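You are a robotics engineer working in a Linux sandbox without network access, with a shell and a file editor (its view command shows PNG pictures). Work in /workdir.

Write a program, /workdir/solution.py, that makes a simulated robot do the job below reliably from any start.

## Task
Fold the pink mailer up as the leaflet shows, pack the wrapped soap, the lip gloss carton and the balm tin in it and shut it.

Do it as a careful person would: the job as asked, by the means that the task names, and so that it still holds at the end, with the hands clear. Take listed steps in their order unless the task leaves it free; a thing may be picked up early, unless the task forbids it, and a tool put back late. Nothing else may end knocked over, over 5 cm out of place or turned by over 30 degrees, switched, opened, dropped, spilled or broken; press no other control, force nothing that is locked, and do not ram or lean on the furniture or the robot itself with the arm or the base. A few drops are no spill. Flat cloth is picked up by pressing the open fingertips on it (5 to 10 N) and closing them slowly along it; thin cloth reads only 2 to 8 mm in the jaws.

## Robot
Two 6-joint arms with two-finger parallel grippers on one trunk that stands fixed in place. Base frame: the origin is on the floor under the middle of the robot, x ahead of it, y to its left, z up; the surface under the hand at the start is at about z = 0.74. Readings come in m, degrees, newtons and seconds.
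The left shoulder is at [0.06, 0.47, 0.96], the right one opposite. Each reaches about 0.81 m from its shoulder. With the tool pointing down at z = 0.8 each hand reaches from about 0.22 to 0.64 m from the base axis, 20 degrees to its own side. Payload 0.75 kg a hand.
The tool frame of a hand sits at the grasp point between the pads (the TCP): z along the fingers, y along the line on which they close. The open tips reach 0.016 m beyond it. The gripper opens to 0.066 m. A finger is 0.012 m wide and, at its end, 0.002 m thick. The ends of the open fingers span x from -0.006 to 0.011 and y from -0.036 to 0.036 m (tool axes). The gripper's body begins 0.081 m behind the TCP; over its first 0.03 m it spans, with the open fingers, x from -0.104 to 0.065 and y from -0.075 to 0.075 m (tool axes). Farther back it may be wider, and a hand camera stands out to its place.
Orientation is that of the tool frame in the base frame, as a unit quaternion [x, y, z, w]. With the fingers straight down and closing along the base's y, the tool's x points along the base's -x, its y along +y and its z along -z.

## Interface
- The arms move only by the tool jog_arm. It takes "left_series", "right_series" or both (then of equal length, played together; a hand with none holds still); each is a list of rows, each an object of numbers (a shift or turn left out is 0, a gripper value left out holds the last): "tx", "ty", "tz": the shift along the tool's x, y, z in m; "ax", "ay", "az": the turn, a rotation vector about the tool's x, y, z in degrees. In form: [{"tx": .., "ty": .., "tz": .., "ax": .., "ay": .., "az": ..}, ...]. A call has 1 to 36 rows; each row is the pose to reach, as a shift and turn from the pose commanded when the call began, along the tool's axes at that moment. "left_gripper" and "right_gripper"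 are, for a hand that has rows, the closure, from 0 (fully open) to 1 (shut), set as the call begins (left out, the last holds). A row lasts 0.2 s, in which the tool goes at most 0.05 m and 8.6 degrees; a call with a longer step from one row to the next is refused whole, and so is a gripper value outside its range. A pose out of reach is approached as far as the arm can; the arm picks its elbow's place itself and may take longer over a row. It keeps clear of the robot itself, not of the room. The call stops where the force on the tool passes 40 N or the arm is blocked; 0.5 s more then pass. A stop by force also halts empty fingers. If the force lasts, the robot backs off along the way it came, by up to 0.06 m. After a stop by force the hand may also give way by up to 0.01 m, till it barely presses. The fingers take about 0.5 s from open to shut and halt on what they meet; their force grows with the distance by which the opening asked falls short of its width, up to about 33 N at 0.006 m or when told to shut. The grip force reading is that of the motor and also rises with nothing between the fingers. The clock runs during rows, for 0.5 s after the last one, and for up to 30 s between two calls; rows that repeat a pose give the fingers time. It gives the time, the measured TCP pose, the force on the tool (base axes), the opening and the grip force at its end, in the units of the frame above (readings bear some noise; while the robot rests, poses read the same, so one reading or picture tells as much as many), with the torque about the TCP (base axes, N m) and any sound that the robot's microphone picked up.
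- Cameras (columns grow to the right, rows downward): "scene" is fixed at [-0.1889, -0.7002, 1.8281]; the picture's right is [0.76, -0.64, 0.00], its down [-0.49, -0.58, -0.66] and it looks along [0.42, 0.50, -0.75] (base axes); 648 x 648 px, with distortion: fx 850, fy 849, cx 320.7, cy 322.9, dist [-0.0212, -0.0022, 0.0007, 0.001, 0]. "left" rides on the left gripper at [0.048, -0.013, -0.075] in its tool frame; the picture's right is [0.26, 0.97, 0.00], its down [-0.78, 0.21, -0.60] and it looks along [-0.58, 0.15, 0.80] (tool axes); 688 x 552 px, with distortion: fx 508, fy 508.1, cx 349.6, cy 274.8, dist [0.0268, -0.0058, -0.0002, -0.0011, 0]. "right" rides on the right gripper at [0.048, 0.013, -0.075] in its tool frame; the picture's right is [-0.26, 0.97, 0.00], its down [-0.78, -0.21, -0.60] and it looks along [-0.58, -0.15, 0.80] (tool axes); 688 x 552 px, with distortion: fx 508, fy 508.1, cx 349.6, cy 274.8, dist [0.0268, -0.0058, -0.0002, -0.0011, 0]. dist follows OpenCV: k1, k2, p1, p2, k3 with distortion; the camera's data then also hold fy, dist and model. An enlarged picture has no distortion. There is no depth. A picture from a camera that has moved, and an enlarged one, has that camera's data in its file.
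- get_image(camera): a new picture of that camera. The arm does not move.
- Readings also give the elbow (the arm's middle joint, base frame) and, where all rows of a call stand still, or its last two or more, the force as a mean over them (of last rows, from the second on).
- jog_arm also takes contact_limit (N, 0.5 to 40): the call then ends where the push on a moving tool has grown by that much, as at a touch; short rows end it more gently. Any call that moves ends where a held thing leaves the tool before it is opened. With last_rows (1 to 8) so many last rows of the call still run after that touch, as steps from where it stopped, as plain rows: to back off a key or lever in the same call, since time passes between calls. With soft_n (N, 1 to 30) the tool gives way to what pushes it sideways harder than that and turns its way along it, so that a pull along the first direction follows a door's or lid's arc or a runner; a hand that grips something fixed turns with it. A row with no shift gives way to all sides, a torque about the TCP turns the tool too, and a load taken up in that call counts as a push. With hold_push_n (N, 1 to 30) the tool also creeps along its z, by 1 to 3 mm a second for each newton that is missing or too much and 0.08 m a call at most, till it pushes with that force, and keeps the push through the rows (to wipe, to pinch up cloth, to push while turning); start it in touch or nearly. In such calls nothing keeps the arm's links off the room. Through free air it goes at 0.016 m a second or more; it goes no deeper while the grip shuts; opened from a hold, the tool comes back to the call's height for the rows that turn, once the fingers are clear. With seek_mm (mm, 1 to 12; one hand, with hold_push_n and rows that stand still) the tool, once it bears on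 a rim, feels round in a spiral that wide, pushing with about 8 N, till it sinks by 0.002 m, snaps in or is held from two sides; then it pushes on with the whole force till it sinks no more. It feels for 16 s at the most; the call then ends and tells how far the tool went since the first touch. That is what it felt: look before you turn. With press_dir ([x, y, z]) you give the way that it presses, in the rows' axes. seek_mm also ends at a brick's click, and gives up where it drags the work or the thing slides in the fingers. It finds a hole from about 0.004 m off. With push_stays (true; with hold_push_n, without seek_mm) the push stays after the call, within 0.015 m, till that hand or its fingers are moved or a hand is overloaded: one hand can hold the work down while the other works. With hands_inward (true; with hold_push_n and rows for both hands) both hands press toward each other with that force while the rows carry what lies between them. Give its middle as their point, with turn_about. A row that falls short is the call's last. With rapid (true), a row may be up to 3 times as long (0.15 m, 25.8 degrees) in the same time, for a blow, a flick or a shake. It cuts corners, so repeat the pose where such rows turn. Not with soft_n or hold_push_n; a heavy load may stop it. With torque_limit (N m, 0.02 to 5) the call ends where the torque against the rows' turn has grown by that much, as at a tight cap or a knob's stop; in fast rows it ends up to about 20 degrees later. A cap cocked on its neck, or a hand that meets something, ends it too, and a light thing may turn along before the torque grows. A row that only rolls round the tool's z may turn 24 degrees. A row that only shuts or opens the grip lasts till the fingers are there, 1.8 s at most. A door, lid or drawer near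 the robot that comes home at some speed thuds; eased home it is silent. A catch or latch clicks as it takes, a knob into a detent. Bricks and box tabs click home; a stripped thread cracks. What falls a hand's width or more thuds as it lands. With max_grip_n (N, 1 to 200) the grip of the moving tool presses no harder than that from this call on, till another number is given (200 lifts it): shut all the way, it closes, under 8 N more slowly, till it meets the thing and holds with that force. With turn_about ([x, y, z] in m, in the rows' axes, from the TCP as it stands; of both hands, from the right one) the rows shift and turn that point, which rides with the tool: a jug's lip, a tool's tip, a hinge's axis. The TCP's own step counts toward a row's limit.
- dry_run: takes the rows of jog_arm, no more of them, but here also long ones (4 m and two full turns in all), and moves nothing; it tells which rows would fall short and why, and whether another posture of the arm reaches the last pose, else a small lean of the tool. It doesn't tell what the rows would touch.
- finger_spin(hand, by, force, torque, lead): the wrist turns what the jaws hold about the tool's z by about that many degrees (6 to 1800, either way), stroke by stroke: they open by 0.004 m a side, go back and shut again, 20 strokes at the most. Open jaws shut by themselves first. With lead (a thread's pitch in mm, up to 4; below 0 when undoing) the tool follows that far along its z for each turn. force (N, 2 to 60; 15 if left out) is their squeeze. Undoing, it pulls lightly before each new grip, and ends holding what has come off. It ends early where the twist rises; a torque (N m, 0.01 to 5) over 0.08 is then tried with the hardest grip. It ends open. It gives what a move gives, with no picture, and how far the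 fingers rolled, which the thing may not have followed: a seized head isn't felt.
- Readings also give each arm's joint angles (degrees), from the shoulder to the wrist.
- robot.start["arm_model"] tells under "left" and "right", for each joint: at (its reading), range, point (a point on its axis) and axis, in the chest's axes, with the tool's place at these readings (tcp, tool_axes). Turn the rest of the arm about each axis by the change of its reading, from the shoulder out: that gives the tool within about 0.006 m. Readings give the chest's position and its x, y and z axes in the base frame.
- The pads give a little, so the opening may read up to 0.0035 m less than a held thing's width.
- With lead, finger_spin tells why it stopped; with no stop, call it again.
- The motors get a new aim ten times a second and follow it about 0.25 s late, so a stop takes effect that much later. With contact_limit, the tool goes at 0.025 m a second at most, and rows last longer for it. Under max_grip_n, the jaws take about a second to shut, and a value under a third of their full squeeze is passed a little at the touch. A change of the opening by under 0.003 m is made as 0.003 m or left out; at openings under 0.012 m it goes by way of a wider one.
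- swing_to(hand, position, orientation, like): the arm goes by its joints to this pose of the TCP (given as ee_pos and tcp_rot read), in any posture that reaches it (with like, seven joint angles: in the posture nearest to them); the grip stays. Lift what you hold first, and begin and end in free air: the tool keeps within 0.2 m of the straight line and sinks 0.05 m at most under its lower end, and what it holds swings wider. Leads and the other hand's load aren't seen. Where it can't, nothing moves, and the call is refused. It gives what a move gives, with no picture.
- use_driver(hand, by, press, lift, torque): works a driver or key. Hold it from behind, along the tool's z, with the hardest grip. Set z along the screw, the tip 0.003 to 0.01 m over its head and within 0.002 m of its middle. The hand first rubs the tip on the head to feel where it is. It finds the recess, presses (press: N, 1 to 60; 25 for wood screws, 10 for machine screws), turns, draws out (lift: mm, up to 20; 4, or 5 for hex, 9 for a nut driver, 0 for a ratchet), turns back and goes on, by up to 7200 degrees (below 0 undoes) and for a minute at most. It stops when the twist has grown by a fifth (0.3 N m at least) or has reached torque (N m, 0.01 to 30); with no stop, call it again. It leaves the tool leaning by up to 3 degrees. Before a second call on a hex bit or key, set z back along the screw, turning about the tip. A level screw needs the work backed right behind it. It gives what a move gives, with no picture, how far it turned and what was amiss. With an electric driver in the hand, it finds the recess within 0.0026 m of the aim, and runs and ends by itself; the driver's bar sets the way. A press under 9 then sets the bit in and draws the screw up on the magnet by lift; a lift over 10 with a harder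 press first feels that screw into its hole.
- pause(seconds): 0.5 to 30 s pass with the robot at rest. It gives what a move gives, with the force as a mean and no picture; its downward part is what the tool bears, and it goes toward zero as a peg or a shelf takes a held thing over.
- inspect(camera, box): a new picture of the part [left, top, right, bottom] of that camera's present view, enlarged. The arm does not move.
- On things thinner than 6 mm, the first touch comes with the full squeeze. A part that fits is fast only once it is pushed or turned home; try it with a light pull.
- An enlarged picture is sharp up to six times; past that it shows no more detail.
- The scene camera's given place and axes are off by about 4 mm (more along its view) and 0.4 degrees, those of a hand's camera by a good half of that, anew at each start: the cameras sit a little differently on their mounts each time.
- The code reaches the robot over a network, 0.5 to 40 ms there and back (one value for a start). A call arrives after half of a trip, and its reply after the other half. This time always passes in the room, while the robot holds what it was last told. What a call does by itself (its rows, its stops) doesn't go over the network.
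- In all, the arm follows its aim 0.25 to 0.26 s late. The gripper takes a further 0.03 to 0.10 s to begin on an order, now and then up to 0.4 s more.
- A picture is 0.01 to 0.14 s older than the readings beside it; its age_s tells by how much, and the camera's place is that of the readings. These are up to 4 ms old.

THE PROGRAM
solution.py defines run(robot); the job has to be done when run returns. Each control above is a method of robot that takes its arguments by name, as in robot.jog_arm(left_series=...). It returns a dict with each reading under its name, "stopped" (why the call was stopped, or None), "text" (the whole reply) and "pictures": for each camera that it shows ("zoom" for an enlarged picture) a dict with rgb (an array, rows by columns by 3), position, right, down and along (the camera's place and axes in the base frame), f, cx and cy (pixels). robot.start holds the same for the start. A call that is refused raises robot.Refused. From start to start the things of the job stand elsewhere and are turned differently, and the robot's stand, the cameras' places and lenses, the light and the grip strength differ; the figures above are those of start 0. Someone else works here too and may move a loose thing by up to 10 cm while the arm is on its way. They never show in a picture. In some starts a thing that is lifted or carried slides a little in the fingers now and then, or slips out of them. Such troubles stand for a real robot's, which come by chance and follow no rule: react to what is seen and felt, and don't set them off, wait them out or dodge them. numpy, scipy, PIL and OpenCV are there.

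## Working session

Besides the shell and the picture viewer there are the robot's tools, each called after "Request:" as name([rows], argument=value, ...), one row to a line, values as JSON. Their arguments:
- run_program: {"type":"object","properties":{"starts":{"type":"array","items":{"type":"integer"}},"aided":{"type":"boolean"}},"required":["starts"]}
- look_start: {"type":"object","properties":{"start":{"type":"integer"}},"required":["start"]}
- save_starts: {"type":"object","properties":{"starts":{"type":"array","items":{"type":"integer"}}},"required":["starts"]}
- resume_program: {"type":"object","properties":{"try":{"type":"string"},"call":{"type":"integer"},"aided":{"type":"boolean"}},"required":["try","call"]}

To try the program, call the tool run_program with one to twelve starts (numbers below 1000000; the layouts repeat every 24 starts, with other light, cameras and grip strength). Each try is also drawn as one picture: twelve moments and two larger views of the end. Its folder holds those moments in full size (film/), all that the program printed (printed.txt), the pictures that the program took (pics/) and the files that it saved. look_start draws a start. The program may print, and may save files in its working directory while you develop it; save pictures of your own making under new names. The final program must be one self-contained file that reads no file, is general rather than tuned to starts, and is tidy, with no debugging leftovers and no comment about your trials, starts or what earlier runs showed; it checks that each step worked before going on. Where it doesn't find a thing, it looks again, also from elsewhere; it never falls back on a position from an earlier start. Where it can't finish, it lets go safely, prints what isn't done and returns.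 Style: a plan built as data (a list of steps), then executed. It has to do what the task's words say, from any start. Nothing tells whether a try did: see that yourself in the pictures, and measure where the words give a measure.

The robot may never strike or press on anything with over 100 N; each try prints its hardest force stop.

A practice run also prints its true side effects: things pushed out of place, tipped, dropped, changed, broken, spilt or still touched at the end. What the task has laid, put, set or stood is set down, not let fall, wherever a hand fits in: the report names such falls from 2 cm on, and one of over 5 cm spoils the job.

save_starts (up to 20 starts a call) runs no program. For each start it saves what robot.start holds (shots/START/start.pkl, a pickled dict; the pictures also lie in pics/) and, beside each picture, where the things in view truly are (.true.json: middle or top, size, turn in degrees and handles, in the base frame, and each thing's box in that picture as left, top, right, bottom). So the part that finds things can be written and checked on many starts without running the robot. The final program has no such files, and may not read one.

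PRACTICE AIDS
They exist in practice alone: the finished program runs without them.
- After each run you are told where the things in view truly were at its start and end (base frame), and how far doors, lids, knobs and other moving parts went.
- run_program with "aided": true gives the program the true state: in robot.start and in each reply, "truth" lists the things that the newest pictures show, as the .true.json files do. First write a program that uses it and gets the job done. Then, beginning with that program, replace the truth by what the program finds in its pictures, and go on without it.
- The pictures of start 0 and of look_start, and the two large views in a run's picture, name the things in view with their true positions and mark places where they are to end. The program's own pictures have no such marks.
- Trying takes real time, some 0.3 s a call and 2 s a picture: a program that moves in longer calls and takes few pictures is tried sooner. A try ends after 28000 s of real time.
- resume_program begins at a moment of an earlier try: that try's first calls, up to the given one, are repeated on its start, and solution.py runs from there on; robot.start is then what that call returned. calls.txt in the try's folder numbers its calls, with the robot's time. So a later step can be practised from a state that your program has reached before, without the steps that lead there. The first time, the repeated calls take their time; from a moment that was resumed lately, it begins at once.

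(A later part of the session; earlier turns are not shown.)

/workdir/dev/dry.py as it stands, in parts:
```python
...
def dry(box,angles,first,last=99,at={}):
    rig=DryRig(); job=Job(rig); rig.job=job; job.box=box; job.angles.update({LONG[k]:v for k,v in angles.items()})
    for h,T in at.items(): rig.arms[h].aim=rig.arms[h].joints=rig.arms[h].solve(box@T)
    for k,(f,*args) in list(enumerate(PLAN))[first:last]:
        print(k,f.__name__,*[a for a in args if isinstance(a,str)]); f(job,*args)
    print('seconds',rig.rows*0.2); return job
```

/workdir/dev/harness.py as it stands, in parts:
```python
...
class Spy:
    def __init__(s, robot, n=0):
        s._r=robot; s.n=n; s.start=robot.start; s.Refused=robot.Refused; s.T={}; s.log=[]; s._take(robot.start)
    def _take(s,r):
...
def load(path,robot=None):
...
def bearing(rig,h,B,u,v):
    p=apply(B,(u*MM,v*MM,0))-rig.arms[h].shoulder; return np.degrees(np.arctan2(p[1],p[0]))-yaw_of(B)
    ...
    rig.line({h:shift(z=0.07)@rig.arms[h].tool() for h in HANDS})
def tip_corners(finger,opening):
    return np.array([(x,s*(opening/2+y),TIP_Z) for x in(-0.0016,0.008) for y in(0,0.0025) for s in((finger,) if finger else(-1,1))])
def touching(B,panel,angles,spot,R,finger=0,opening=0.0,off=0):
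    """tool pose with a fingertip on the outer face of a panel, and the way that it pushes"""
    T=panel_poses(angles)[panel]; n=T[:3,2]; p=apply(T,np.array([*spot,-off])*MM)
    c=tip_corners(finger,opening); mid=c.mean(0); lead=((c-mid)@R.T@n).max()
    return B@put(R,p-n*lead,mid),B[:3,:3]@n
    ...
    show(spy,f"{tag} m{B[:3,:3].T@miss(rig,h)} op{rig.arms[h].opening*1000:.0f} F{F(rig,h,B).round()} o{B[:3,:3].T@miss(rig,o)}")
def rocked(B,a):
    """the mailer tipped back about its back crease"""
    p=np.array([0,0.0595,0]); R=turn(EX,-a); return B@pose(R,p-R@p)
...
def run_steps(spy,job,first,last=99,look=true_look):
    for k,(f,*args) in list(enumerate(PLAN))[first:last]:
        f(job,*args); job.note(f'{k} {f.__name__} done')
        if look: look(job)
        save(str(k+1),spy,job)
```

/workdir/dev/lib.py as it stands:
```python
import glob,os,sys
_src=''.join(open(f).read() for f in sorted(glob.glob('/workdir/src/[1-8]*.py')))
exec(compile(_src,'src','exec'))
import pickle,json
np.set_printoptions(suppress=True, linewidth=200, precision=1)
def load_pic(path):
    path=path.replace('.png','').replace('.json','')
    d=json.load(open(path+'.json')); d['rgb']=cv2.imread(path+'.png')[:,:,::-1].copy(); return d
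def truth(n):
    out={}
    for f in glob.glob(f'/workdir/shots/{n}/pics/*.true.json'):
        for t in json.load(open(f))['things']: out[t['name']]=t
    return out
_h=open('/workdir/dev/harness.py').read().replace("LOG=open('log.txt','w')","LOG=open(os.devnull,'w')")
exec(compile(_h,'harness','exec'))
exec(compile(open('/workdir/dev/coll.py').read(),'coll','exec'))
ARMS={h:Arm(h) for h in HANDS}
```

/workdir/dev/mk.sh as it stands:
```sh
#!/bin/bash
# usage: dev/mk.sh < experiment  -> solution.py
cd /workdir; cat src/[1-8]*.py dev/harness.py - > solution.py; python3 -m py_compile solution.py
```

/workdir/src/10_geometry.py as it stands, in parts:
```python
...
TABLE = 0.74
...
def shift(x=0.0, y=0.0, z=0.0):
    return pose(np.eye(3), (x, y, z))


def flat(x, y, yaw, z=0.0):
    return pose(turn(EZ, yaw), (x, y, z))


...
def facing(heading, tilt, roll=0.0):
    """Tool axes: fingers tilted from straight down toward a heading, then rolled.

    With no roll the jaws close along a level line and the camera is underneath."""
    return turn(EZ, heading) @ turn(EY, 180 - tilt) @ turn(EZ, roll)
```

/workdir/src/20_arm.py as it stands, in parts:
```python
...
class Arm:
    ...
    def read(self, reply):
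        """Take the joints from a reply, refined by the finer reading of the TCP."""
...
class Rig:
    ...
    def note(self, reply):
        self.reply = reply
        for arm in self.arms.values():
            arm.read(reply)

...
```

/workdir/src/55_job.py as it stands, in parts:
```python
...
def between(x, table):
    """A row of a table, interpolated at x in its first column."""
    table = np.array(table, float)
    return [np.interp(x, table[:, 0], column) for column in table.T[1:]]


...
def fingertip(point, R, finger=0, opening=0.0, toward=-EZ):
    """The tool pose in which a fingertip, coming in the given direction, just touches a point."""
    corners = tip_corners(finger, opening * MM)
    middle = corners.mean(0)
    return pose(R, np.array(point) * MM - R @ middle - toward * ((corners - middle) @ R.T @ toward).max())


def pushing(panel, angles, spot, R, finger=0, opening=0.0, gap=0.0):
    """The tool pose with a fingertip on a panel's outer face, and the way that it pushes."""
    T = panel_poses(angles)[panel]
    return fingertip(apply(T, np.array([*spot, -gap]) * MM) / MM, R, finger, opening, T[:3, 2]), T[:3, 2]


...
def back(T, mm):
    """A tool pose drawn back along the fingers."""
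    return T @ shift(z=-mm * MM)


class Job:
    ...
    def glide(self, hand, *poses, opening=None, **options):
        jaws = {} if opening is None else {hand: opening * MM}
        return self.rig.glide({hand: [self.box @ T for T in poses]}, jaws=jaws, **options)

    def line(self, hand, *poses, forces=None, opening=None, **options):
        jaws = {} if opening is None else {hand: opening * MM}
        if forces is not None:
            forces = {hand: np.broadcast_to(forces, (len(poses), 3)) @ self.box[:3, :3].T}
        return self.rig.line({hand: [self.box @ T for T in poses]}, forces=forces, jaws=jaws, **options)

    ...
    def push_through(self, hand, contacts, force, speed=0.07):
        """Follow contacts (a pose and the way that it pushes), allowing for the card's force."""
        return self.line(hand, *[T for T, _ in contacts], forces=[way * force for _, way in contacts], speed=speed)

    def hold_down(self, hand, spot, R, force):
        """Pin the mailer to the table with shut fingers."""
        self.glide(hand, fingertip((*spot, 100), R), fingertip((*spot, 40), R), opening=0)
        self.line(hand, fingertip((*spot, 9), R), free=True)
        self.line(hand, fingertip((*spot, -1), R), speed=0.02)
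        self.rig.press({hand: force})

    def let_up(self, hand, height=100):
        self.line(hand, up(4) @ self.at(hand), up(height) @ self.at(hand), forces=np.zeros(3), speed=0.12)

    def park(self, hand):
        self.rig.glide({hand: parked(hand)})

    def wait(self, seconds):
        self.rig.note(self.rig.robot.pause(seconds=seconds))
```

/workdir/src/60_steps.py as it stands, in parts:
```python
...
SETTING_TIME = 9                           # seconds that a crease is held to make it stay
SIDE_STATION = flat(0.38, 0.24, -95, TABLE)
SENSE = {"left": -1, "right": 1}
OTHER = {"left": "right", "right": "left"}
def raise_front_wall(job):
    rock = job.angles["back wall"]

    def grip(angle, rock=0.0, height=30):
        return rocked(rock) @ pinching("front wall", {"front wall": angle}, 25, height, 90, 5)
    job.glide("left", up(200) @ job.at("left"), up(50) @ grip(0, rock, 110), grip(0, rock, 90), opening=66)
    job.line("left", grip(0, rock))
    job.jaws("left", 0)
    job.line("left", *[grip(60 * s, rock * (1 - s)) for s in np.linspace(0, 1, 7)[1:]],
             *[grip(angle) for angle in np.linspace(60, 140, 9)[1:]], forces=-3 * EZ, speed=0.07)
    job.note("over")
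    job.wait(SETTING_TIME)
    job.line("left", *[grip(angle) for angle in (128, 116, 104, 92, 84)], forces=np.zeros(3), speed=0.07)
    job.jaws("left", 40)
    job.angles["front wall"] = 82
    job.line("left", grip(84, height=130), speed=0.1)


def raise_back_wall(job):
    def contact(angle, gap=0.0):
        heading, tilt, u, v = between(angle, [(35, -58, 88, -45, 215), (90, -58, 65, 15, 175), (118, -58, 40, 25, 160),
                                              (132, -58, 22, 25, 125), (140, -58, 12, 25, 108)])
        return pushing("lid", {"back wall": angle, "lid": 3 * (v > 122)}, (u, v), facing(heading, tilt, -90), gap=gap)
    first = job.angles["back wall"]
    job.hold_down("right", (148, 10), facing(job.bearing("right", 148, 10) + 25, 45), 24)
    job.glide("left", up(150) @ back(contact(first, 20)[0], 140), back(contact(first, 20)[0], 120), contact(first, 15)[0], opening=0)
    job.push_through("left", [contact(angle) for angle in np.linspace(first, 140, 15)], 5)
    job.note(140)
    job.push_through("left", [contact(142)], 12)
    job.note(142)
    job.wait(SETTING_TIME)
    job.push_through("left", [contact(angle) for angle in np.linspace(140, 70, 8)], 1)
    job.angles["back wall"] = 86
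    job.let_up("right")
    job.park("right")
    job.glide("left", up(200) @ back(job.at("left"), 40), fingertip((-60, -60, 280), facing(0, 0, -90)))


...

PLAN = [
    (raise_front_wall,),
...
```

```bash
cd /workdir; cat src/30_camera.py src/40_blank.py; cat /tmp/t.py; cat dev/mont.py; ls start0/pics pics out | head -60
```

```text
# ---------------------------------------------------------------- cameras

def camera_pose(picture):
    R = np.column_stack([picture["right"], picture["down"], picture["along"]])
    return pose(Rotation.from_matrix(R).as_matrix(), picture["position"])


def pixels(picture, points):
    """Where points, given in the camera's axes, lie in the picture."""
    depth = np.maximum(points[..., 2], 1e-3)
    x, y = points[..., 0] / depth, points[..., 1] / depth
    if picture.get("dist") is not None:
        k1, k2, p1, p2, _ = picture["dist"]
        r2 = np.minimum(x * x + y * y, 2)
        gain = 1 + k1 * r2 + k2 * r2 * r2
        x, y = (x * gain + 2 * p1 * x * y + p2 * (r2 + 2 * x * x),
                y * gain + p1 * (r2 + 2 * y * y) + 2 * p2 * x * y)
    return np.stack([picture["cx"] + picture["f"] * x, picture["cy"] + picture.get("fy", picture["f"]) * y], -1)


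def sample(image, at):
    at = np.clip(at, -1e4, 1e4).astype(np.float32)
    return cv2.remap(image, at[..., 0], at[..., 1], cv2.INTER_LINEAR, borderMode=cv2.BORDER_REPLICATE)


def in_view(picture, at, border=3):
    height, width = picture["rgb"].shape[:2]
    return (at[..., 0] > border) & (at[..., 0] < width - 1 - border) & \
        (at[..., 1] > border) & (at[..., 1] < height - 1 - border)


def edge_normals(picture, T, points, along, inside):
    """Picture places of edge points and the normals there that lead away from the inside points."""
    at = pixels(picture, apply(T, points))
    tangent = pixels(picture, apply(T, points + 1e-4 * along)) - at
    normal = tangent[:, ::-1] * (1, -1) / (np.linalg.norm(tangent, axis=1, keepdims=True) + 1e-12)
    return at, normal * np.sign(((at - pixels(picture, apply(T, inside))) * normal).sum(1, keepdims=True))


def finger_outline():
    """Points, directions and inner points of the open fingers' ends as the hand's camera sees them."""
    points, along = [], []
    for side in (-1, 1):
        for share, back in zip(np.linspace(0.15, 0.85, 8), np.linspace(2, 16, 8)):
            points += [(8.05 - 9.67 * share, side * 33, 15.9),
                       (-1.62 - 0.352 * back, side * (33 + 0.095 * back), 15.9 - back),
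                       (8.05 + 0.209 * back, side * (35.9 + 0.408 * back), 15.9 - back)]
            along += [(1, 0, 0), (-0.352, side * 0.095, -1), (0.209, side * 0.408, -1)]
    points = np.array(points) * MM
    return points, np.array(along, float), np.sign(points) * (0, 0.034, 0) + (0.002, 0, 0.006)


def fit_mount(pictures, camera):
    """The camera's pose in the tool frame, from where the open fingers show in its pictures."""
    points, along, inside = finger_outline()
    greys = [cv2.GaussianBlur(p["rgb"].astype(np.float32).mean(2), (0, 0), 0.8) for p in pictures]
    x = np.zeros(6)
    for span in (40, 25, 12, 6, 3):
        at, normal = edge_normals(pictures[0], inv(camera @ twist(x)), points, along, inside)
        steps = np.arange(-span, span + 0.01, 0.25)
        rise = 0
        for grey in greys:
            profile = sample(grey, at[:, None] + steps[:, None] * normal[:, None])
            rise += ndimage.gaussian_filter1d(profile, 3, order=1) / (ndimage.minimum_filter1d(profile, 25) + 40)
        seen = at + steps[rise.argmax(1), None] * normal

        def misses(x):
            across = ((pixels(pictures[0], apply(inv(camera @ twist(x)), points)) - seen) * normal).sum(1)
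            return np.r_[soften(across / max(span / 6, 0.5)), x[:3] / 0.0025, x[3:] / 0.004]
        x = least_squares(misses, x, x_scale=0.003).x
    return camera @ twist(x)


def pink_map(picture):
    """A picture that is positive on the pink card, and the brightness as a share of the card's."""
    if "pink" not in picture:
        smooth = cv2.GaussianBlur(picture["rgb"].astype(np.float32), (0, 0), 0.8) + 8
        red, green, blue = np.moveaxis(smooth, 2, 0)
        hue, light = np.log(blue / green) + 0.9 * np.log(red / green), smooth.max(2)
        lit = light > 0.35 * np.percentile(light, 80)
        wood = min(np.percentile(hue[lit], 15), -0.12)
        rosy = lit & (hue > max(wood + 0.3, 0.05))
        card = np.median(hue[rosy]) if rosy.sum() > 500 else 0.27
        light /= np.median(light[rosy]) if rosy.sum() > 500 else 200
        picture["hue"] = ((hue - wood) / (card - wood)).astype(np.float32)
        picture["light"] = light
        picture["pink"] = np.minimum(picture["hue"] - 0.6, light - 0.55).astype(np.float32)
    return picture["pink"], picture["light"]


# ---------------------------------------------------------------- the flat blank
# The mailer's frame lies on the table under the middle of its floor: x (u) runs to the
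# right along the front wall, y (v) toward the lid.

CARD = 3 * MM
HALF_OUTLINE = np.array([
    (0, -111), (6, -113), (9.5, -117), (11, -122), (90.6, -122), (90.6, -120.4), (120, -118.4), (145, -104.8),
    (145, -66.4), (141.4, -62.4), (141.4, -60.5), (156.4, -60.5), (156.4, -56.4), (224.4, -53.2), (224.4, -42),
    (227.5, -40), (227.5, -22), (224.4, -20), (224.4, 20), (227.5, 22), (227.5, 40), (224.4, 42), (224.4, 53.2),
    (156.4, 56.4), (156.4, 60.5), (141.4, 60.5), (141.4, 62.4), (145, 66.4), (145, 104.4), (120, 118.2),
    (90.6, 120.2), (90.6, 122.6), (82, 122.6), (82, 125), (91, 126.6), (100, 131), (108.4, 137), (116.4, 144.6),
    (124.4, 154.4), (130.4, 162.6), (136, 173), (136, 211.6), (82, 230), (82, 237.2), (77.4, 237.2), (77.4, 273),
    (75.4, 281.6), (70.4, 288.8), (63.6, 293), (57, 294), (0, 294)]) * MM
OUTLINE = np.vstack([HALF_OUTLINE[:-1], (HALF_OUTLINE * (-1, 1))[:0:-1]])
SLOTS = [(np.array([(-2.3, -12.3), (-2.3, 12.3), (2.3, 12.3), (2.3, -12.3)]) + (u, v)) * MM
         for u in (-86.9, 86.9) for v in (-31, 31)]


def along_polygon(polygon, step, shortest=4 * MM):
    """Points spread over a polygon's sides, and the sides' directions."""
    points, along = [], []
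    for a, b in zip(polygon, np.roll(polygon, -1, 0)):
        length = np.linalg.norm(b - a)
        if length >= shortest:
            count = max(1, int(length / step))
            points += [a + (b - a) * (k + 0.5) / count for k in range(count)]
            along += [(b - a) / length] * count
    return np.array(points), np.array(along)


def blank_edges():
    parts = [along_polygon(OUTLINE, 4 * MM)] + [along_polygon(slot, 8 * MM) for slot in SLOTS]
    points, along = (np.vstack(rows) for rows in zip(*parts))
    points, along = np.insert(points, 2, CARD, 1), np.insert(along, 2, 0, 1)
    return points, along, points + np.cross(EZ, along) * MM


def match_blank(picture, T, span):
    """Find the blank's edges near where they would be with the blank at T in the camera's axes."""
    pink, light = pink_map(picture)
    points, along, inside = blank_edges()
    at, normal = edge_normals(picture, T, points, along, inside)
    steps = np.arange(-span, span + 0.01, 0.5 if span < 12 else 1)
    profile = sample(pink, at[:, None] + steps[:, None] * normal[:, None])
    leaves = (profile[:, :-1] > 0) & (profile[:, 1:] <= 0)
    where = steps[:-1] + (steps[1] - steps[0]) * profile[:, :-1] / np.where(leaves, -np.diff(profile), 1)
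    if span > 8:
        leaves &= sample(light, at[:, None] + (where + 14)[..., None] * normal[:, None]) > 0.3
    nearest = np.arange(len(at)), np.where(leaves, abs(where), 1e9).argmin(1)
    found = leaves[nearest] & in_view(picture, at) & (apply(T, points)[:, 2] > 0.03)
    return points[found], (at + where[nearest][:, None] * normal)[found], normal[found]


def blank_misses(picture, T, match):
    points, seen, normal = match
    return ((pixels(picture, apply(T, points)) - seen) * normal).sum(1)


def fit_blank(picture, guess, slack=(0.02, 0.1), spans=(70, 50, 35, 20, 10, 5, 3)):
    """The blank's pose in the camera's axes, and the edges that agree with it."""
    x = np.zeros(6)
    for span in spans:
        match = match_blank(picture, twist(x) @ guess, span)
        x = least_squares(lambda x: np.r_[soften(blank_misses(picture, twist(x) @ guess, match) / max(span / 6, 0.6)),
                                          x[:3] / slack[0], x[3:] / slack[1]],
                          x, max_nfev=15, x_scale=[0.01] * 3 + [0.05] * 3).x
    T = twist(x) @ guess
    good = abs(blank_misses(picture, T, match)) < 1.2
    return T, tuple(part[good] for part in match)


def table_view(picture, image, step=0.004, z=TABLE):
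    """An image of a fixed camera, seen from straight above: rows along x, columns along y."""
    x, y = np.meshgrid(np.arange(0, 0.9, step), np.arange(-0.65, 0.7, step), indexing="ij")
    at = pixels(picture, apply(inv(camera_pose(picture)), np.stack([x, y, np.full_like(x, z)], -1)))
    return sample(image, at), in_view(picture, at, 0), (0, -0.65)


def find_blank(picture):
    """The flat blank's pose on the table in the scene picture, and the share of it that shows."""
    step = 0.004
    pink, light = pink_map(picture)
    score = np.where(pink > 0, 1.0, np.where((picture["hue"] < 0.35) & (light > 0.4), -1.0, 0)).astype(np.float32)
    view, shown, corner = table_view(picture, score, step)
    view = cv2.copyMakeBorder(view * shown, 85, 85, 85, 85, cv2.BORDER_CONSTANT)
    best = (-1e9,)
    for yaw in range(-180, 180, 3):
        shape = np.zeros((171, 171), np.float32)
        corners = (OUTLINE @ turn(EZ, yaw)[:2, :2].T / step + 85)[:, ::-1]
        cv2.fillPoly(shape, [np.round(corners * 16).astype(np.int32)], 1, shift=4)
        fit = cv2.matchTemplate(view, 2 * shape - cv2.dilate(shape, np.ones((9, 9))), cv2.TM_CCORR) / shape.sum()
        row, column = np.unravel_index(fit.argmax(), fit.shape)
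        best = max(best, (fit.max(), corner[0] + row * step, corner[1] + column * step, yaw))
    x, seeing = np.array(best[1:]), inv(camera_pose(picture))
    for span in (10, 6, 4, 3):
        match = match_blank(picture, seeing @ flat(*x, TABLE), span)
        if len(match[0]) < 30:
            return flat(*x, TABLE), 0.0
        x = least_squares(lambda x: soften(blank_misses(picture, seeing @ flat(*x, TABLE), match)),
                          x, x_scale=(0.01, 0.01, 3)).x
    return flat(*x, TABLE), (abs(blank_misses(picture, seeing @ flat(*x, TABLE), match)) < 1.5).sum() / len(blank_edges()[0])


def calibrate(arms, views, guess):
    """Joint offsets of both arms and the blank's pose, from hand pictures of the flat blank.

    A view is an arm, its joint readings, and the blank's pose in that camera with its edges."""
    start = np.r_[guess[:2, 3], yaw_of(guess), TABLE]

    def misses(x, floor):
        out = [(x[:4] - start) / (0.012, 0.012, 1.5, 0.002), (x[4:].reshape(2, 6) / (2, 1.5, 1.5, 4, 4, 4)).ravel()]
        for arm, readings, seen, match in views:
            offset = x[4:10] if arm.name == "left" else x[10:]
            error = inv(seen) @ inv(arm.tool(readings + offset) @ arm.camera) @ flat(*x[:4])
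            points = match[0]
            middle = points.mean(0)
            out.append(soften(np.r_[(apply(error, middle) - middle) / 0.0012, rotvec(error) / 0.004] / floor) * floor)
        return np.concatenate(out)
    x = np.r_[start, arms["left"].offset, arms["right"].offset]
    for floor in (20, 4, 2):
        x = least_squares(misses, x, args=(floor,), x_scale=np.r_[0.01, 0.01, 1, 0.01, np.ones(12)]).x
    spread = np.sqrt(np.mean(misses(x, 2)[16:] ** 2))
    return flat(*x[:4]), {"left": x[4:10], "right": x[10:]}, spread


exec(open('/workdir/dev/dry.py').read())
dry(flat(.373,.185,-45,TABLE),dict(bw=41,llwi=19),0,at={'left':fingertip((-180,200,80),facing(0,50,-90))})
import sys,cv2,numpy as np
def mont(files,out,cols,w=None):
    ims=[cv2.imread(f) if isinstance(f,str) else f for f in files]
    if w: ims=[cv2.resize(i,(w,int(i.shape[0]*w/i.shape[1])),interpolation=cv2.INTER_AREA) for i in ims]
    H=max(i.shape[0] for i in ims);W=max(i.shape[1] for i in ims)
    rows=(len(ims)+cols-1)//cols
    M=np.zeros((rows*H,cols*W,3),np.uint8)
    for k,i in enumerate(ims):
        M[k//cols*H:k//cols*H+i.shape[0],k%cols*W:k%cols*W+i.shape[1]]=i
    cv2.imwrite(out,M)
if __name__=='__main__':
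    mont(sys.argv[4:],sys.argv[1],int(sys.argv[2]),int(sys.argv[3]) or None)
out:
010_start1.pkl
010_start9.pkl
lay.png
m.png
m2.png

pics:

start0/pics:
000_left.json
000_left.png
000_right.json
000_right.png
000_scene.json
000_scene.png
```

```bash
cd /workdir; python3 - <<'E'
import re
s=open('dev/harness.py').read()
a=s.index("def rocked(B,a):"); b=s.index("LONG={")
s=s[:a]+s[b:]
a=s.index("def tip_corners(finger,opening):"); b=s.index("def touching(")
s=s[:a]+s[b:]
open('dev/harness.py','w').write(s)
E
cat > /tmp/t.py <<'E'
exec(open('/workdir/dev/dry.py').read()); dry(flat(.373,.185,-45,TABLE),dict(bw=41,llwi=19),0,at={'left':fingertip((-180,200,80),facing(0,50,-90))})
E
time python3 /tmp/t.py
```

```text
0 raise_front_wall
  raise_front_wall:17 l n14     rail/bw=0@13
1 raise_back_wall
  raise_back_wall>hold_down:-12 r n25 free margin 7(j2@24) hands 5  
  raise_back_wall>hold_down:-11 r n3 free margin 3(j2@2)   f-1/row=6@2 cam/board=3@2
  raise_back_wall>hold_down:-10 r n3  margin 2(j2@2)   cam/board=-4@2
  raise_back_wall:34 l n35 free margin 0(j5@22) hands 24  block/leaflet=-4@26 rail/tuf=5@12
  raise_back_wall:35 l n24     rail/l=0@9 block/tuf=0@13 motor/tuf=0@11 rail/tuf=0@9 rail/llwi=3@9 f1/l=0@3 c1/tuf=0@7 cam/llwi=3@7 c-1/tuf=0@5 c1/llwi=2@5 f-1/tuf=0@1 f-1/l=1@1
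  raise_back_wall:40 l n15     c1/l=0@14 c1/tuf=0@14 rail/llwi=2@14 rail/l=0@10 motor/tuf=0@12 block/tuf=1@10
  raise_back_wall>let_up:-6 r n5  margin 2(j2@0)   cam/board=-3@0
2 turn_mailer
  turn_mailer:59 l n8     cam/llwi=0@7
seconds 71.60000000000001
real	0m2.307s
user	0m2.297s
sys	0m0.079s
```

```bash
cd /workdir; ls runs/031_start9 runs/035_start9; cat runs/031_start9/log.txt | cut -c1-200 | head -30; tail -30 solution.py | cut -c1-240
```

```text
runs/031_start9:
calls.txt
film
film.png
log.txt
pics
printed.txt
solution.py

runs/035_start9:
calls.txt
film
film.png
log.txt
printed.txt
solution.py
#109 wait ([0.367, 0.19, 0.741], -46.0, 0) bw=88 l=27 lbe=-7 llwi=14 rbe=-7 rfe=10 tuf=-1
NOTE 111 ['left hand out of reach, approached as far as the arm can: row 2 (row 2: joint 6 at its end (1 is at the shoulder); short by 0.005 m and 2.0 degrees)']
NOTE 117 ['left hand out of reach, approached as far as the arm can: row 2 (row 2: joint 6 at its end (1 is at the shoulder); short by 0.011 m and 1.0 degrees)']
#118 84 ([0.368, 0.191, 0.742], -46.0, 0) bw=88 l=27 llwi=14 rbe=-7 rfe=10
#119   free ([0.368, 0.191, 0.742], -46.0, 0) bw=88 l=27 llwi=14 rbe=-7 rfe=10
#120 76 ([0.368, 0.191, 0.742], -46.0, 0) bw=76 l=24 llwi=14 rbe=-7 rfe=10
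#121   free ([0.368, 0.191, 0.742], -46.0, 0) bw=75 l=24 llwi=14 rbe=-7 rfe=10
#122 68 ([0.368, 0.191, 0.742], -46.0, 0) bw=70 l=23 llwi=14 rbe=-7 rfe=10
#123   free ([0.368, 0.191, 0.742], -46.0, 0) bw=70 l=23 llwi=14 rbe=-7 rfe=10
#124 58 ([0.368, 0.191, 0.742], -46.0, 0) bw=62 l=22 llwi=14 rbe=-7 rfe=10
#125   free ([0.368, 0.191, 0.742], -46.0, 0) bw=64 l=22 llwi=14 rbe=-7 rfe=10
    for h in HANDS: rig.arms[h].push=np.zeros(3)
    rig.line({h:shift(z=0.07)@rig.arms[h].tool() for h in HANDS})
def tip_corners(finger,opening):
    return np.array([(x,s*(opening/2+y),TIP_Z) for x in(-0.0016,0.008) for y in(0,0.0025) for s in((finger,) if finger else(-1,1))])
def touching(B,panel,angles,spot,R,finger=0,opening=0.0,off=0):
    """tool pose with a fingertip on the outer face of a panel, and the way that it pushes"""
    T=panel_poses(angles)[panel]; n=T[:3,2]; p=apply(T,np.array([*spot,-off])*MM)
    c=tip_corners(finger,opening); mid=c.mean(0); lead=((c-mid)@R.T@n).max()
    return B@put(R,p-n*lead,mid),B[:3,:3]@n
def lerp(x,table):
    t=np.array(table,float); return [np.interp(x,t[:,0],t[:,k]) for k in range(1,t.shape[1])]
def status(spy,rig,B,tag,h='left'):
    o='right' if h=='left' else 'left'
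    show(spy,f"{tag} m{B[:3,:3].T@miss(rig,h)} op{rig.arms[h].opening*1000:.0f} F{F(rig,h,B).round()} o{B[:3,:3].T@miss(rig,o)}")
def rocked(B,a):
    """the mailer tipped back about its back crease"""
    p=np.array([0,0.0595,0]); R=turn(EX,-a); return B@pose(R,p-R@p)
def run(robot):
    spy,rig=load('034_start9/ck_f143.pkl',robot); B=rig.C@flat(0.3728,0.1848,-45,TABLE); h='left'; L=rig.arms[h]
    st=lambda t:show(spy,t)
    W='front wall'; roll=90
    E=lambda th,r=30:edgegrip(B,W,{W:th},25,r,roll,5)
    def free(tag):
        rig.line({h:[E(t) for t in (130,115,100,92)]},forces={h:[0*EZ]*4},speed=0.06); rig.jaws({h:0.05}); st('free '+tag)
    def over(top,r=30):
        rig.line({h:E(85,r)}); rig.jaws({h:0}); rig.line({h:[E(t,r) for t in np.linspace(85,top,6)[1:]]},forces={h:[-3*EZ]*5},speed=0.06); st(top)
    rig.note(spy.pause(seconds=30)); free('after 30 s')
    over(143); rig.note(spy.pause(seconds=30)); rig.note(spy.pause(seconds=30)); free('60 more')
    over(149,40); free(149)
    over(156,46); free(156)
```

```bash
cd /workdir; python3 - <<'E'
exec(open('/workdir/dev/lib.py').read())
for n in range(24):
    t=truth(n); 
    if n==0: print([k for k in t if not k.startswith('pink mailer ')])
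    b=[v for k,v in t.items() if 'board' in k or 'tray' in k or 'mat' in k]; l=[v for k,v in t.items() if 'leaf' in k]
    m=t['pink mailer']
    print(n,np.round(m['centre'][:2],2).tolist(),round(m['yaw']),[(np.round(x.get('centre',x.get('top'))[:2],2).tolist(),round(x.get('yaw',0))) for x in b+l])
E
```

```text
['pink mailer', 'wrapped soap', 'lip gloss carton', 'project board']
0 [0.35, 0.1] -117 [([0.37, -0.34], -180)]
1 [0.35, 0.08] -77 [([0.43, -0.31], -4)]
2 [0.41, 0.28] -64 [([0.53, -0.16], -133)]
3 [0.41, 0.29] -56 [([0.46, -0.17], 170)]
4 [0.36, 0.24] -61 [([0.37, -0.22], -158)]
5 [0.3, 0.14] -105 [([0.36, -0.28], 17)]
6 [0.37, 0.14] -87 [([0.52, -0.17], 86)]
7 [0.38, 0.16] -77 [([0.49, -0.23], 28)]
8 [0.32, 0.16] -73 [([0.4, -0.17], 88)]
9 [0.36, 0.16] -78 [([0.38, -0.32], 53)]
10 [0.32, 0.2] -59 [([0.4, -0.28], 111)]
11 [0.41, 0.13] -59 [([0.46, -0.26], 81)]
12 [0.29, 0.27] -61 [([0.34, -0.18], -158)]
13 [0.29, 0.15] -63 [([0.4, -0.32], -161)]
14 [0.36, 0.14] -57 [([0.44, -0.21], -169)]
15 [0.42, 0.23] -83 []
16 [0.41, 0.21] -87 [([0.49, -0.23], 61)]
17 [0.31, 0.12] -72 []
18 [0.36, 0.24] -71 [([0.39, -0.17], 10)]
19 [0.38, 0.19] -74 []
20 [0.36, 0.11] -114 [([0.48, -0.26], -174)]
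21 [0.28, 0.2] -64 [([0.41, -0.16], 92)]
22 [0.31, 0.23] -59 [([0.38, -0.21], 79)]
23 [0.3, 0.06] -92 [([0.42, -0.24], 99)]
```

```bash
cd /workdir; for r in 030 033; do sed -n '/^def run(robot)/,$p' runs/${r}_start9/solution.py | cut -c1-260; done; cat runs/030_start9/log.txt | cut -c1-170 | head -30
```

```text
def run(robot):
    spy,rig=load('027_start9/ck_wing.pkl',robot); B=boxnow(spy,rig); h='left'; L=rig.arms[h]
    st=lambda t:status(spy,rig,B,t)
    hold(rig,'right',B,25,-10,bearing(rig,'right',B,25,-10),47,0,22)
    W='left lid wing'; roll=-90
    S=lambda u,z,op=0.03:sp(B,u,194,z,0,52,roll,op)
    rig.glide({h:S(-150,60)},jaws={h:0.03}); rig.line({h:S(-150,3)},free=True); rig.line({h:S(-114,4)})
    def G(t):
        w,lean=lerp(t,[(0,38,0),(15,34,-25),(35,25,-55),(60,15,-72),(120,10,-72)]); return edgegrip(B,W,{W:w,'back wall':t},194,30,roll,lean)
    N=lambda t:3*B[:3,:3]@panel_poses({'back wall':t})['lid'][:3,2]
    rig.line({h:G(0)},jaws={h:0},wait=2)
    for a,b in ((0,50),(50,105)):
        ts=np.linspace(a,b,9)[1:]; rig.line({h:[G(t) for t in ts]},forces={h:[N(t) for t in ts]},speed=0.08); st(b)
    ts=(90,75,62,52); rig.line({h:[G(t) for t in ts]},forces={h:[0*EZ for t in ts]},speed=0.1); rig.jaws({h:0.03})
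    rig.line({h:G(52)@shift(z=-0.07)}); unhold(rig,'right'); st('out')
    A0=true_angles(spy); B=boxnow(spy,rig)
    hold(rig,'right',B,135,-25,bearing(rig,'right',B,135,-25)+15,45,0,24); save('half',spy,rig)
    def K(t,off=0):
        hd,tilt,u,v=lerp(t,[(45,-58,88,-40,195),(90,-58,65,15,175),(120,-58,40,25,170),(150,-58,10,15,160),(180,-58,0,0,135)])
        return touching(B,'lid',{'back wall':t,'lid':4},(u,v),facing(hd,tilt,-90),off=off)
    t0=A0['bw']; P([round(L.margin(K(t)[0])) for t in range(45,181,15)])
    rig.glide({h:[K(t0,20)[0]@shift(z=-0.12),K(t0,15)[0]]},jaws={h:0}); st('behind')
    def go(a,b,f=4):
        ks=[K(t) for t in np.linspace(a,b,5)[1:]]; rig.line({h:[k[0] for k in ks]},forces={h:[k[1]*f for k in ks]},speed=0.08); st(b)
    go(t0,90); go(90,135)
    R=rig.arms['right']; R.push=np.zeros(3); rig.line({'right':[shift(z=0.02)@R.tool(R.aim),shift(0.05,-0.15,0.1)@R.tool(R.aim)]},speed=0.12); st('free')
    go(135,160); go(160,174); save('b174',spy,rig); rig.press({h:10}); st('p10'); rig.press({h:18}); st('p18')
    go(174,130); go(130,90,0); go(90,70,0); save('bdone',spy,rig)
def run(robot):
    spy,rig=load('027_start9/ck_wing.pkl',robot); B=boxnow(spy,rig); h='left'; L=rig.arms[h]
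    st=lambda t:status(spy,rig,B,t)
    hold(rig,'right',B,25,-10,bearing(rig,'right',B,25,-10),47,0,22)
    W='left lid wing'; roll=-90
    S=lambda u,z,op=0.03:sp(B,u,194,z,0,52,roll,op)
    rig.glide({h:S(-150,60)},jaws={h:0.03}); rig.line({h:S(-150,3)},free=True); rig.line({h:S(-114,4)})
    def G(t):
        w,lean=lerp(t,[(0,38,0),(15,34,-25),(35,25,-55),(60,15,-72),(120,10,-72)]); return edgegrip(B,W,{W:w,'back wall':t},194,30,roll,lean)
    N=lambda t:3*B[:3,:3]@panel_poses({'back wall':t})['lid'][:3,2]
    rig.line({h:G(0)},jaws={h:0},wait=2)
    ts=np.linspace(0,105,17)[1:]; rig.line({h:[G(t) for t in ts]},forces={h:[N(t) for t in ts]},speed=0.08); st(105)
    G2=lambda t,w,lean:edgegrip(B,W,{W:w,'back wall':t},194,30,roll,lean)
    rig.line({h:[G(90),G(75),G(62),G2(55,18,-55),G2(50,20,-40),G2(48,20,-32)]},forces={h:[0*EZ]*6},speed=0.1); st(50)
    R=rig.arms['right']; R.push=np.zeros(3); rig.line({'right':[shift(z=0.03)@R.tool(R.aim),shift(0.0,-0.2,0.15)@R.tool(R.aim)]},speed=0.15)
    rig.line({h:[G2(t,20,-32) for t in (40,30,20,12)]},speed=0.08); st('rocked')
    rig.jaws({h:0.03}); rig.line({h:G2(12,20,-32)@shift(z=-0.06)}); rig.picture('scene'); st('out'); save('rocked',spy,rig)
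    a=true_angles(spy)['bw']; W='front wall'; roll=90
    E=lambda rock,th,r=30:edgegrip(rocked(B,rock),W,{W:th},25,r,roll,5)
    rig.glide({h:[shift(z=0.2)@L.tool(),shift(z=0.05)@E(a,0,110),E(a,0,90)]},jaws={h:0.066}); rig.line({h:E(a,0)}); st('on'); rig.jaws({h:0}); st('grip')
    rig.line({h:[E(a*(1-s),60*s) for s in np.linspace(0,1,7)[1:]]},forces={h:[-3*EZ]*6},speed=0.08); st(60)
    for a,b in ((60,100),(100,130),(130,143)):
        rig.line({h:[E(0,t) for t in np.linspace(a,b,5)[1:]]},speed=0.06); st(b)
    save('f143',spy,rig)
    rig.line({h:[E(0,t) for t in (130,115,100,92)]},forces={h:[0*EZ]*4},speed=0.06); st(92); rig.jaws({h:0.05}); st('open'); rig.line({h:E(0,92,100)}); st('off'); save('fdone',spy,rig)
#86 50 m[-0.4 -0.8 -2.5] op2 F[  8.  12. -10.] o[-2.  -0.7 -0.7] ([0.373, 0.185, 0.741], -45.0, 0) bw=48 l=2 llwi=19 rfe=10
#87 105 m[ 2.2 -0.2  0.9] op2 F[6. 3. 4.] o[-2.  -0.7 -0.7] ([0.372, 0.185, 0.741], -45.0, 0) bw=102 l=4 llwi=10 rfe=10
#91 out m[-0.  -0.1  0.3] op30 F[ 0.  0. -8.] o[-1.3 -3.5  1.1] ([0.372, 0.185, 0.741], -45.0, 0) bw=44 llwi=17 rfe=10
CK half 95
[14, 22, 29, 33, 39, 42, 37, 37, 35, 33]
#96 behind m[-0.3  0.7  1. ] op0 F[  7.  12. -11.] o[ 1.  1. -1.] ([0.371, 0.185, 0.742], -45.0, 0) bw=42 llwi=17 rfe=10
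#97 90 m[-1.6 -4.3 -0.3] op0 F[ 7.  8. -9.] o[ 1.   0.9 -1. ] ([0.371, 0.185, 0.742], -45.0, 0) bw=92 l=3 llwi=17 rfe=10
#98 135 m[-0.4 -1.5 -0.8] op0 F[-11.  -0.   4.] o[ 1.   0.9 -1. ] ([0.371, 0.185, 0.742], -45.0, 0) bw=135 l=6 llwi=17 rfe=10
#99 free m[-0.  -2.8 -1.3] op0 F[-7. -1.  5.] o[-1.6 -1.4  0.1] ([0.37, 0.183, 0.741], -45.0, 0) bw=135 l=6 lbe=-1 llwi=17 rbe=-1 rfe=10
#100 160 m[ 1.8 -1.7  3.2] op0 F[-7.  0.  9.] o[-1.4 -2.   0.2] ([0.366, 0.188, 0.741], -45.0, 0) bw=140 l=54 lbe=-6 llwi=17 rbe=-6 rfe=10
#101 174 m[10.9 -7.1 20.6] op0 F[-15.  -4.  30.] o[-1.3 -2.3  0.4] ([0.37, 0.188, 0.741], -45.0, 0) bw=144 l=53 lbe=-13 llwi=10 rbe=-13 rfe=10 tuf=-12
CK b174 101
#102 p10 m[ 6.  -5.3  0.4] op0 F[ 3. -3.  9.] o[-1.3 -2.4  0.7] ([0.368, 0.194, 0.741], -45.0, 0) bw=144 l=50 lbe=-18 llwi=12 rbe=-18 rfe=10 tuf=-7
#103 p18 m[ 5.4 -5.2 -0.2] op0 F[ 8. -3. 14.] o[-1.  -2.5  1.1] ([0.368, 0.195, 0.741], -45.0, 0) bw=145 l=50 lbe=-19 llwi=12 rbe=-19 rfe=10 tuf=-6
#104 130 m[-2.1 -3.9 -2.1] op0 F[11.  3. -6.] o[-0.9 -2.7  1.7] ([0.368, 0.192, 0.742], -46.0, 0) bw=120 l=32 lbe=-7 llwi=14 rbe=-7 rfe=10 tuf=-1
#105 90 m[-0.4  0.3  0.7] op0 F[-9. -7.  4.] o[-1.  -2.9  2. ] ([0.367, 0.19, 0.741], -46.0, 0) bw=88 l=27 lbe=-7 llwi=14 rbe=-7 tuf=-1
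#106 70 m[ 0.  -0.3  0.4] op0 F[-7. -9.  4.] o[-1.  -2.9  2.2] ([0.367, 0.19, 0.741], -46.0, 0) bw=88 l=27 lbe=-7 llwi=14 rbe=-7 rfe=10 tuf=-1
CK bdone 106
```

View /workdir/start0/pics/000_scene.png

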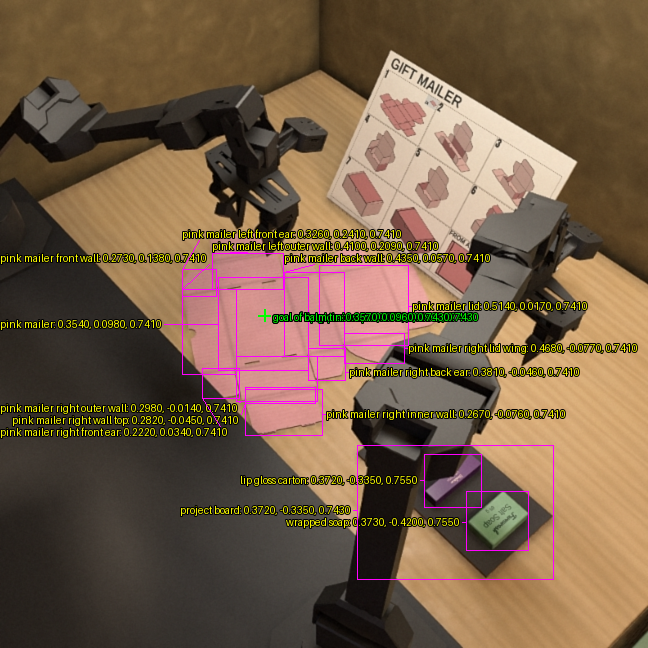

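```bash
cd /workdir; python3 - <<'E'
s=open('src/60_steps.py').read()
s=s.replace("(35, -58, 88, -45, 215), (90,","(45, -58, 88, -40, 195), (90,")
s=s.replace('''job.hold_down("right", (148, 10), facing(job.bearing("right", 148, 10) + 25, 45), 24)''','''job.hold_down("right", (138, -25), facing(job.bearing("right", 138, -25) + 15, 43), 24)''')
s=s.replace('''job.glide("left", up(150) @ back(contact(first, 20)[0], 140), back(contact(first, 20)[0], 120), contact(first, 15)[0], opening=0)''','''job.glide("left", up(100) @ back(contact(first, 20)[0], 140), back(contact(first, 20)[0], 120), contact(first, 15)[0], opening=0)''')
s=s.replace('''    job.line("left", grip(84, height=130), speed=0.1)
''','''    job.line("left", grip(84, height=130), speed=0.1)
    job.park("left")
''')
open('src/60_steps.py','w').write(s)
E
python3 /tmp/t.py; dev/mk.sh <<'E'
def run(robot):
    spy,rig=load('033_start9/ck_rocked.pkl',robot); job=Job(rig); job.box=rig.C@flat(0.3728,0.1848,-45,TABLE); job.angles['back wall']=41
    job.park('right')
    run_steps(spy,job,0)
E
```

```text
0 raise_front_wall
  raise_front_wall:17 l n14     rail/bw=0@13
1 raise_back_wall
  raise_back_wall>hold_down:-11 r n3 free margin 11(jS@2)   f1/rfe=0@0 f-1/row=6@2 cam/board=6@2
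  raise_back_wall>hold_down:-10 r n3  margin 11(jS@2)   f1/rfe=0@0 cam/board=-4@2
  raise_back_wall:35 l n32 free margin 2(j2@25)   rail/table=5@31 block/leaflet=2@23
  raise_back_wall:36 l n24     rail/l=0@11 block/tuf=0@13 motor/tuf=0@11 c1/l=0@9 rail/tuf=0@7 rail/llwi=2@9 f1/l=0@5 c1/llwi=0@5 c-1/tuf=0@5 f-1/l=0@1 f-1/tuf=0@1 c-1/llwi=1@3 f-1/llwi=2@1
  raise_back_wall:41 l n15     c1/l=0@14 c1/tuf=0@14 rail/llwi=1@14 rail/l=0@10 motor/tuf=0@12 block/tuf=1@10
  raise_back_wall>let_up:-6 r n5  margin 11(jS@0)   f1/rfe=0@0 cam/board=0@0
2 turn_mailer
  turn_mailer:60 l n8     cam/llwi=0@7
seconds 74.4
```

Request:
resume_program(try="033_start9", call=92, aided=true)

```text
start 9: the program crashed; ended at 203 s after 6 calls; force stops 0; side effects: gift front is still touched; picture: runs/036_start9/film.png
truly, at the start (base frame, m): pink mailer middle [0.357, 0.155, 0.741], turned -78.0 degrees; wrapped soap middle [0.314, -0.269, 0.755], turned 53.0 degrees; pink mailer inside top [0.361, 0.156, 0.743], turned -78.0 degrees; lip gloss carton middle [0.381, -0.32, 0.755], turned 53.0 degrees; balm tin middle [0.445, -0.369, 0.754], turned 53.0 degrees; project board middle [0.381, -0.32, 0.743], turned 53.0 degrees; pink mailer right front ear middle [0.294, 0.023, 0.741], turned to -0.0 degrees (shut 90.0, open 0.0); pink mailer front wall middle [0.269, 0.136, 0.741], turned to 0.0 degrees (shut 90.0, open 0.0); pink mailer right outer wall middle [0.384, 0.033, 0.741], turned to -0.0 degrees (shut 90.0, open 0.0); pink mailer right wall top middle [0.391, -0.001, 0.741], turned to 0.0 degrees (shut 90.0, open 0.0); pink mailer right inner wall middle [0.398, -0.034, 0.741], turned to 0.0 degrees (shut 90.0, open 0.0); pink mailer right back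 ear middle [0.469, 0.061, 0.741], turned to 0.0 degrees (shut 90.0, open 0.0); pink mailer back wall middle [0.446, 0.174, 0.741], turned to -0.0 degrees (shut 90.0, open 0.0); pink mailer left front ear middle [0.245, 0.25, 0.741], turned to -0.0 degrees (shut 90.0, open 0.0); pink mailer left outer wall middle [0.331, 0.277, 0.741], turned to -0.0 degrees (shut 90.0, open 0.0); pink mailer left wall top middle [0.323, 0.312, 0.741], turned to 0.0 degrees (shut 90.0, open 0.0)
truly, at the end (base frame, m): pink mailer middle [0.375, 0.185, 0.742], turned -45.0 degrees; wrapped soap middle [0.314, -0.269, 0.755], turned 53.0 degrees; lip gloss carton middle [0.381, -0.32, 0.755], turned 53.0 degrees; balm tin middle [0.445, -0.369, 0.754], turned 53.0 degrees; pink mailer front wall middle [0.35, 0.16, 0.763], turned to 136.7 degrees (shut 90.0, open 0.0); pink mailer right front ear middle [0.431, 0.077, 0.763], turned to 0.2 degrees (shut 90.0, open 0.0); pink mailer right outer wall middle [0.464, 0.097, 0.742], turned to -0.4 degrees (shut 90.0, open 0.0); pink mailer back wall middle [0.434, 0.244, 0.762], turned to 40.6 degrees (shut 90.0, open 0.0); pink mailer right wall top middle [0.488, 0.072, 0.742], turned to 1.3 degrees (shut 90.0, open 0.0); pink mailer right back ear middle [0.515, 0.161, 0.761], turned to 0.0 degrees (shut 90.0, open 0.0); pink mailer left front ear middle [0.267, 0.241, 0.763], turned to -1.6 degrees (shut 90.0, open 0.0); pink mailer left outer wall middle [0.287, 0.274, 0.742], turned to 0.1 degrees (shut 90.0, open 0.0); pink mailer right inner wall middle [0.512, 0.048, 0.742], turned to 0.1 degrees (shut 90.0, open 0.0); pink mailer left back ear middle [0.351, 0.325, 0.761], turned to 0.2 degrees (shut 90.0, open 0.0); pink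 mailer lid middle [0.482, 0.292, 0.82], turned to -0.5 degrees (shut 90.0, open 0.0); pink mailer left wall top middle [0.263, 0.298, 0.742], turned to 0.1 degrees (shut 90.0, open 0.0)
truly, parts that move: pink mailer right front ear turns from 90 (shut) to 0 (open) degrees: -0 at the start, -0 to 9.7 on the way, 0.2 at the end; pink mailer front wall turns from 90 (shut) to 0 (open) degrees: 0 at the start, 0 to 136.7 on the way, 136.7 at the end; pink mailer right outer wall turns from 90 (shut) to 0 (open) degrees: -0 at the start, -0.4 to 0.1 on the way, -0.4 at the end; pink mailer right wall top turns from 90 (shut) to 0 (open) degrees: 0 at the start, 0 to 1.3 on the way, 1.3 at the end; pink mailer right inner wall turns from 90 (shut) to 0 (open) degrees: 0 at the start, 0 to 0.1 on the way, 0.1 at the end; pink mailer right back ear turns from 90 (shut) to 0 (open) degrees: 0 at the start, 0 to 0 on the way, 0 at the end; pink mailer back wall turns from 90 (shut) to 0 (open) degrees: -0 at the start, -0 to 40.8 on the way, 40.6 at the end; pink mailer left front ear turns from 90 (shut) to 0 (open) degrees: -0 at the start, -1.6 to -0 on the way, -1.6 at the end
Traceback (most recent call last):
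  File "solution.py", line 1081, in run
    run_steps(spy,job,0)
    ~~~~~~~~~^^^^^^^^^^^
  File "solution.py", line 1075, in run_steps
    f(job,*args); job.note(f'{k} {f.__name__} done')
    ~^^^^^^^^^^^
  File "solution.py", line 812, in raise_front_wall
    job.note("over")
    ~~~~~~~~^^^^^^^^
  File "solution.py", line 1066, in _note
    old=getattr(spy,'told',{}); now=true_angles(spy); spy.told={**old,**now}
                                                               ^^^^^^^^^^^^^
TypeError: 'function' object is not a mapping
```

```bash
cd /workdir; sed -i "s/s.T={}; s.log=\[\];/s.T={}; s.told={}; s.log=[];/" dev/harness.py; python3 - <<'E'
s=open('src/60_steps.py').read()
s=s.replace("SIDE_STATION = flat(0.38, 0.24, -95, TABLE)","EAR_STATION = flat(0.36, 0.22, -95, TABLE)")
s=s[:s.index("PLAN = [")]+'''def inward(side, swing=0.0):
    """The heading across the mailer from one of its sides, swung toward the lid."""
    return 90 + SENSE[side] * (90 - swing)


def fold_ears(job, side):
    sense, other = SENSE[side], OTHER[side]

    def contact(wall, angle, gap=0.0):
        ear = f"{side} {wall} ear"
        swing, = between(angle, [(0, -15), (90, 15), (140, 25)] if wall == "back" else [(0, 15), (140, 5)])
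        spot = (sense * 133, 77 if wall == "back" else -77)
        return pushing(ear, {**job.angles, ear: angle}, spot, facing(inward(side, swing), 46), gap=gap)
    job.hold_down(other, (-sense * 128, -8), facing(inward(other, 15), 32), 18)
    for wall in ("back", "front"):
        start = contact(wall, 0, 14)[0]
        job.glide(side, up(60) @ shift(sense * 0.06) @ start, shift(sense * 0.05) @ start, opening=0)
        job.line(side, start, speed=0.08)
        job.push_through(side, [contact(wall, angle) for angle in np.linspace(0, 90, 7)], 3)
        job.note(90)
        job.push_through(side, [contact(wall, angle) for angle in np.linspace(90, 143, 5)[1:]], 4)
        job.note(143)
        job.wait(SETTING_TIME)
        job.push_through(side, [contact(wall, angle) for angle in np.linspace(130, 65, 5)], 0)
        job.angles[f"{side} {wall} ear"] = 85
        job.line(side, up(60) @ shift(sense * 0.07) @ job.at(side), speed=0.12)
        job.note("off")
    job.let_up(other)


PLAN = [
    (raise_front_wall,),
    (raise_back_wall,),
    (turn_mailer, EAR_STATION),
    (fold_ears, "left"),
    (fold_ears, "right"),
]
'''
open('src/60_steps.py','w').write(s)
E
python3 /tmp/t.py | tail -n +9; dev/mk.sh <<'E'
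def run(robot):
    spy,rig=load('033_start9/ck_rocked.pkl',robot); job=Job(rig); job.box=rig.C@flat(0.3728,0.1848,-45,TABLE); job.angles['back wall']=41
    job.park('right')
    run_steps(spy,job,0)
E
```

```text
  raise_back_wall>let_up:-6 r n5  margin 11(jS@0)   f1/rfe=0@0 cam/board=0@0
2 turn_mailer
3 fold_ears left
  fold_ears>hold_down:-11 r n3 free    f-1/row=6@2
  fold_ears:82 l n23 free    block/tuf=0@12 f1/llwi=0@10 rail/l=0@6 rail/tuf=0@6 rail/llwi=0@8
  fold_ears:84 l n7  margin 11(j6@6)   block/llwi=6@4
  fold_ears:86 l n4  margin 8(j6@3)   rail/fw=5@3 rail/llwi=1@3
  fold_ears:89 l n5  margin 8(j6@0)   rail/llwi=5@0
  fold_ears:82 l n13 free margin -7(j6@12)   
  fold_ears:83 l n3  margin -11(j6@2)   
  fold_ears:84 l n7  margin -7(j6@0)   
  fold_ears:86 l n4  margin 6(j6@3)   f-1/fw=5@3 f-1/lfe=0@3 rail/llwi=6@1
  fold_ears:89 l n5  margin 5(j6@4)   c-1/lfe=3@0 rail/llwi=4@0
  fold_ears:91 l n4  margin 12(j6@1)   
4 fold_ears right
  fold_ears>hold_down:-11 l n3 free    f-1/low=6@2
  fold_ears:82 r n17 free    cam/board=6@16
  fold_ears:83 r n3  margin 5(j2@2)   cam/board=6@2
  fold_ears:84 r n7  margin 3(jS@6)  jump 21 cam/board=7@0
  fold_ears:86 r n4  margin 3(jS@1)  jump 19 rail/fw=5@3 rail/rlwi=1@3
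  fold_ears:89 r n5  margin 2(jS@2)  jump 25 
  fold_ears:91 r n4  margin 10(jS@1)   
  fold_ears:82 r n20 free margin -12(j6@19)   rail/stand=-18@19 cam/board=5@19
  fold_ears:83 r n3  margin -16(j6@2)   rail/stand=-16@0 cam/board=5@0
  fold_ears:84 r n7  margin -4(jS@0)  jump 26 rail/stand=-2@0 cam/board=7@0
  fold_ears:86 r n4  margin 7(jS@1)   f1/fw=5@3 f1/rfe=0@3
  fold_ears:89 r n5  margin 1(jS@4)   c1/rfe=3@0
  fold_ears:91 r n4  margin 2(jS@1)   
seconds 137.6
```

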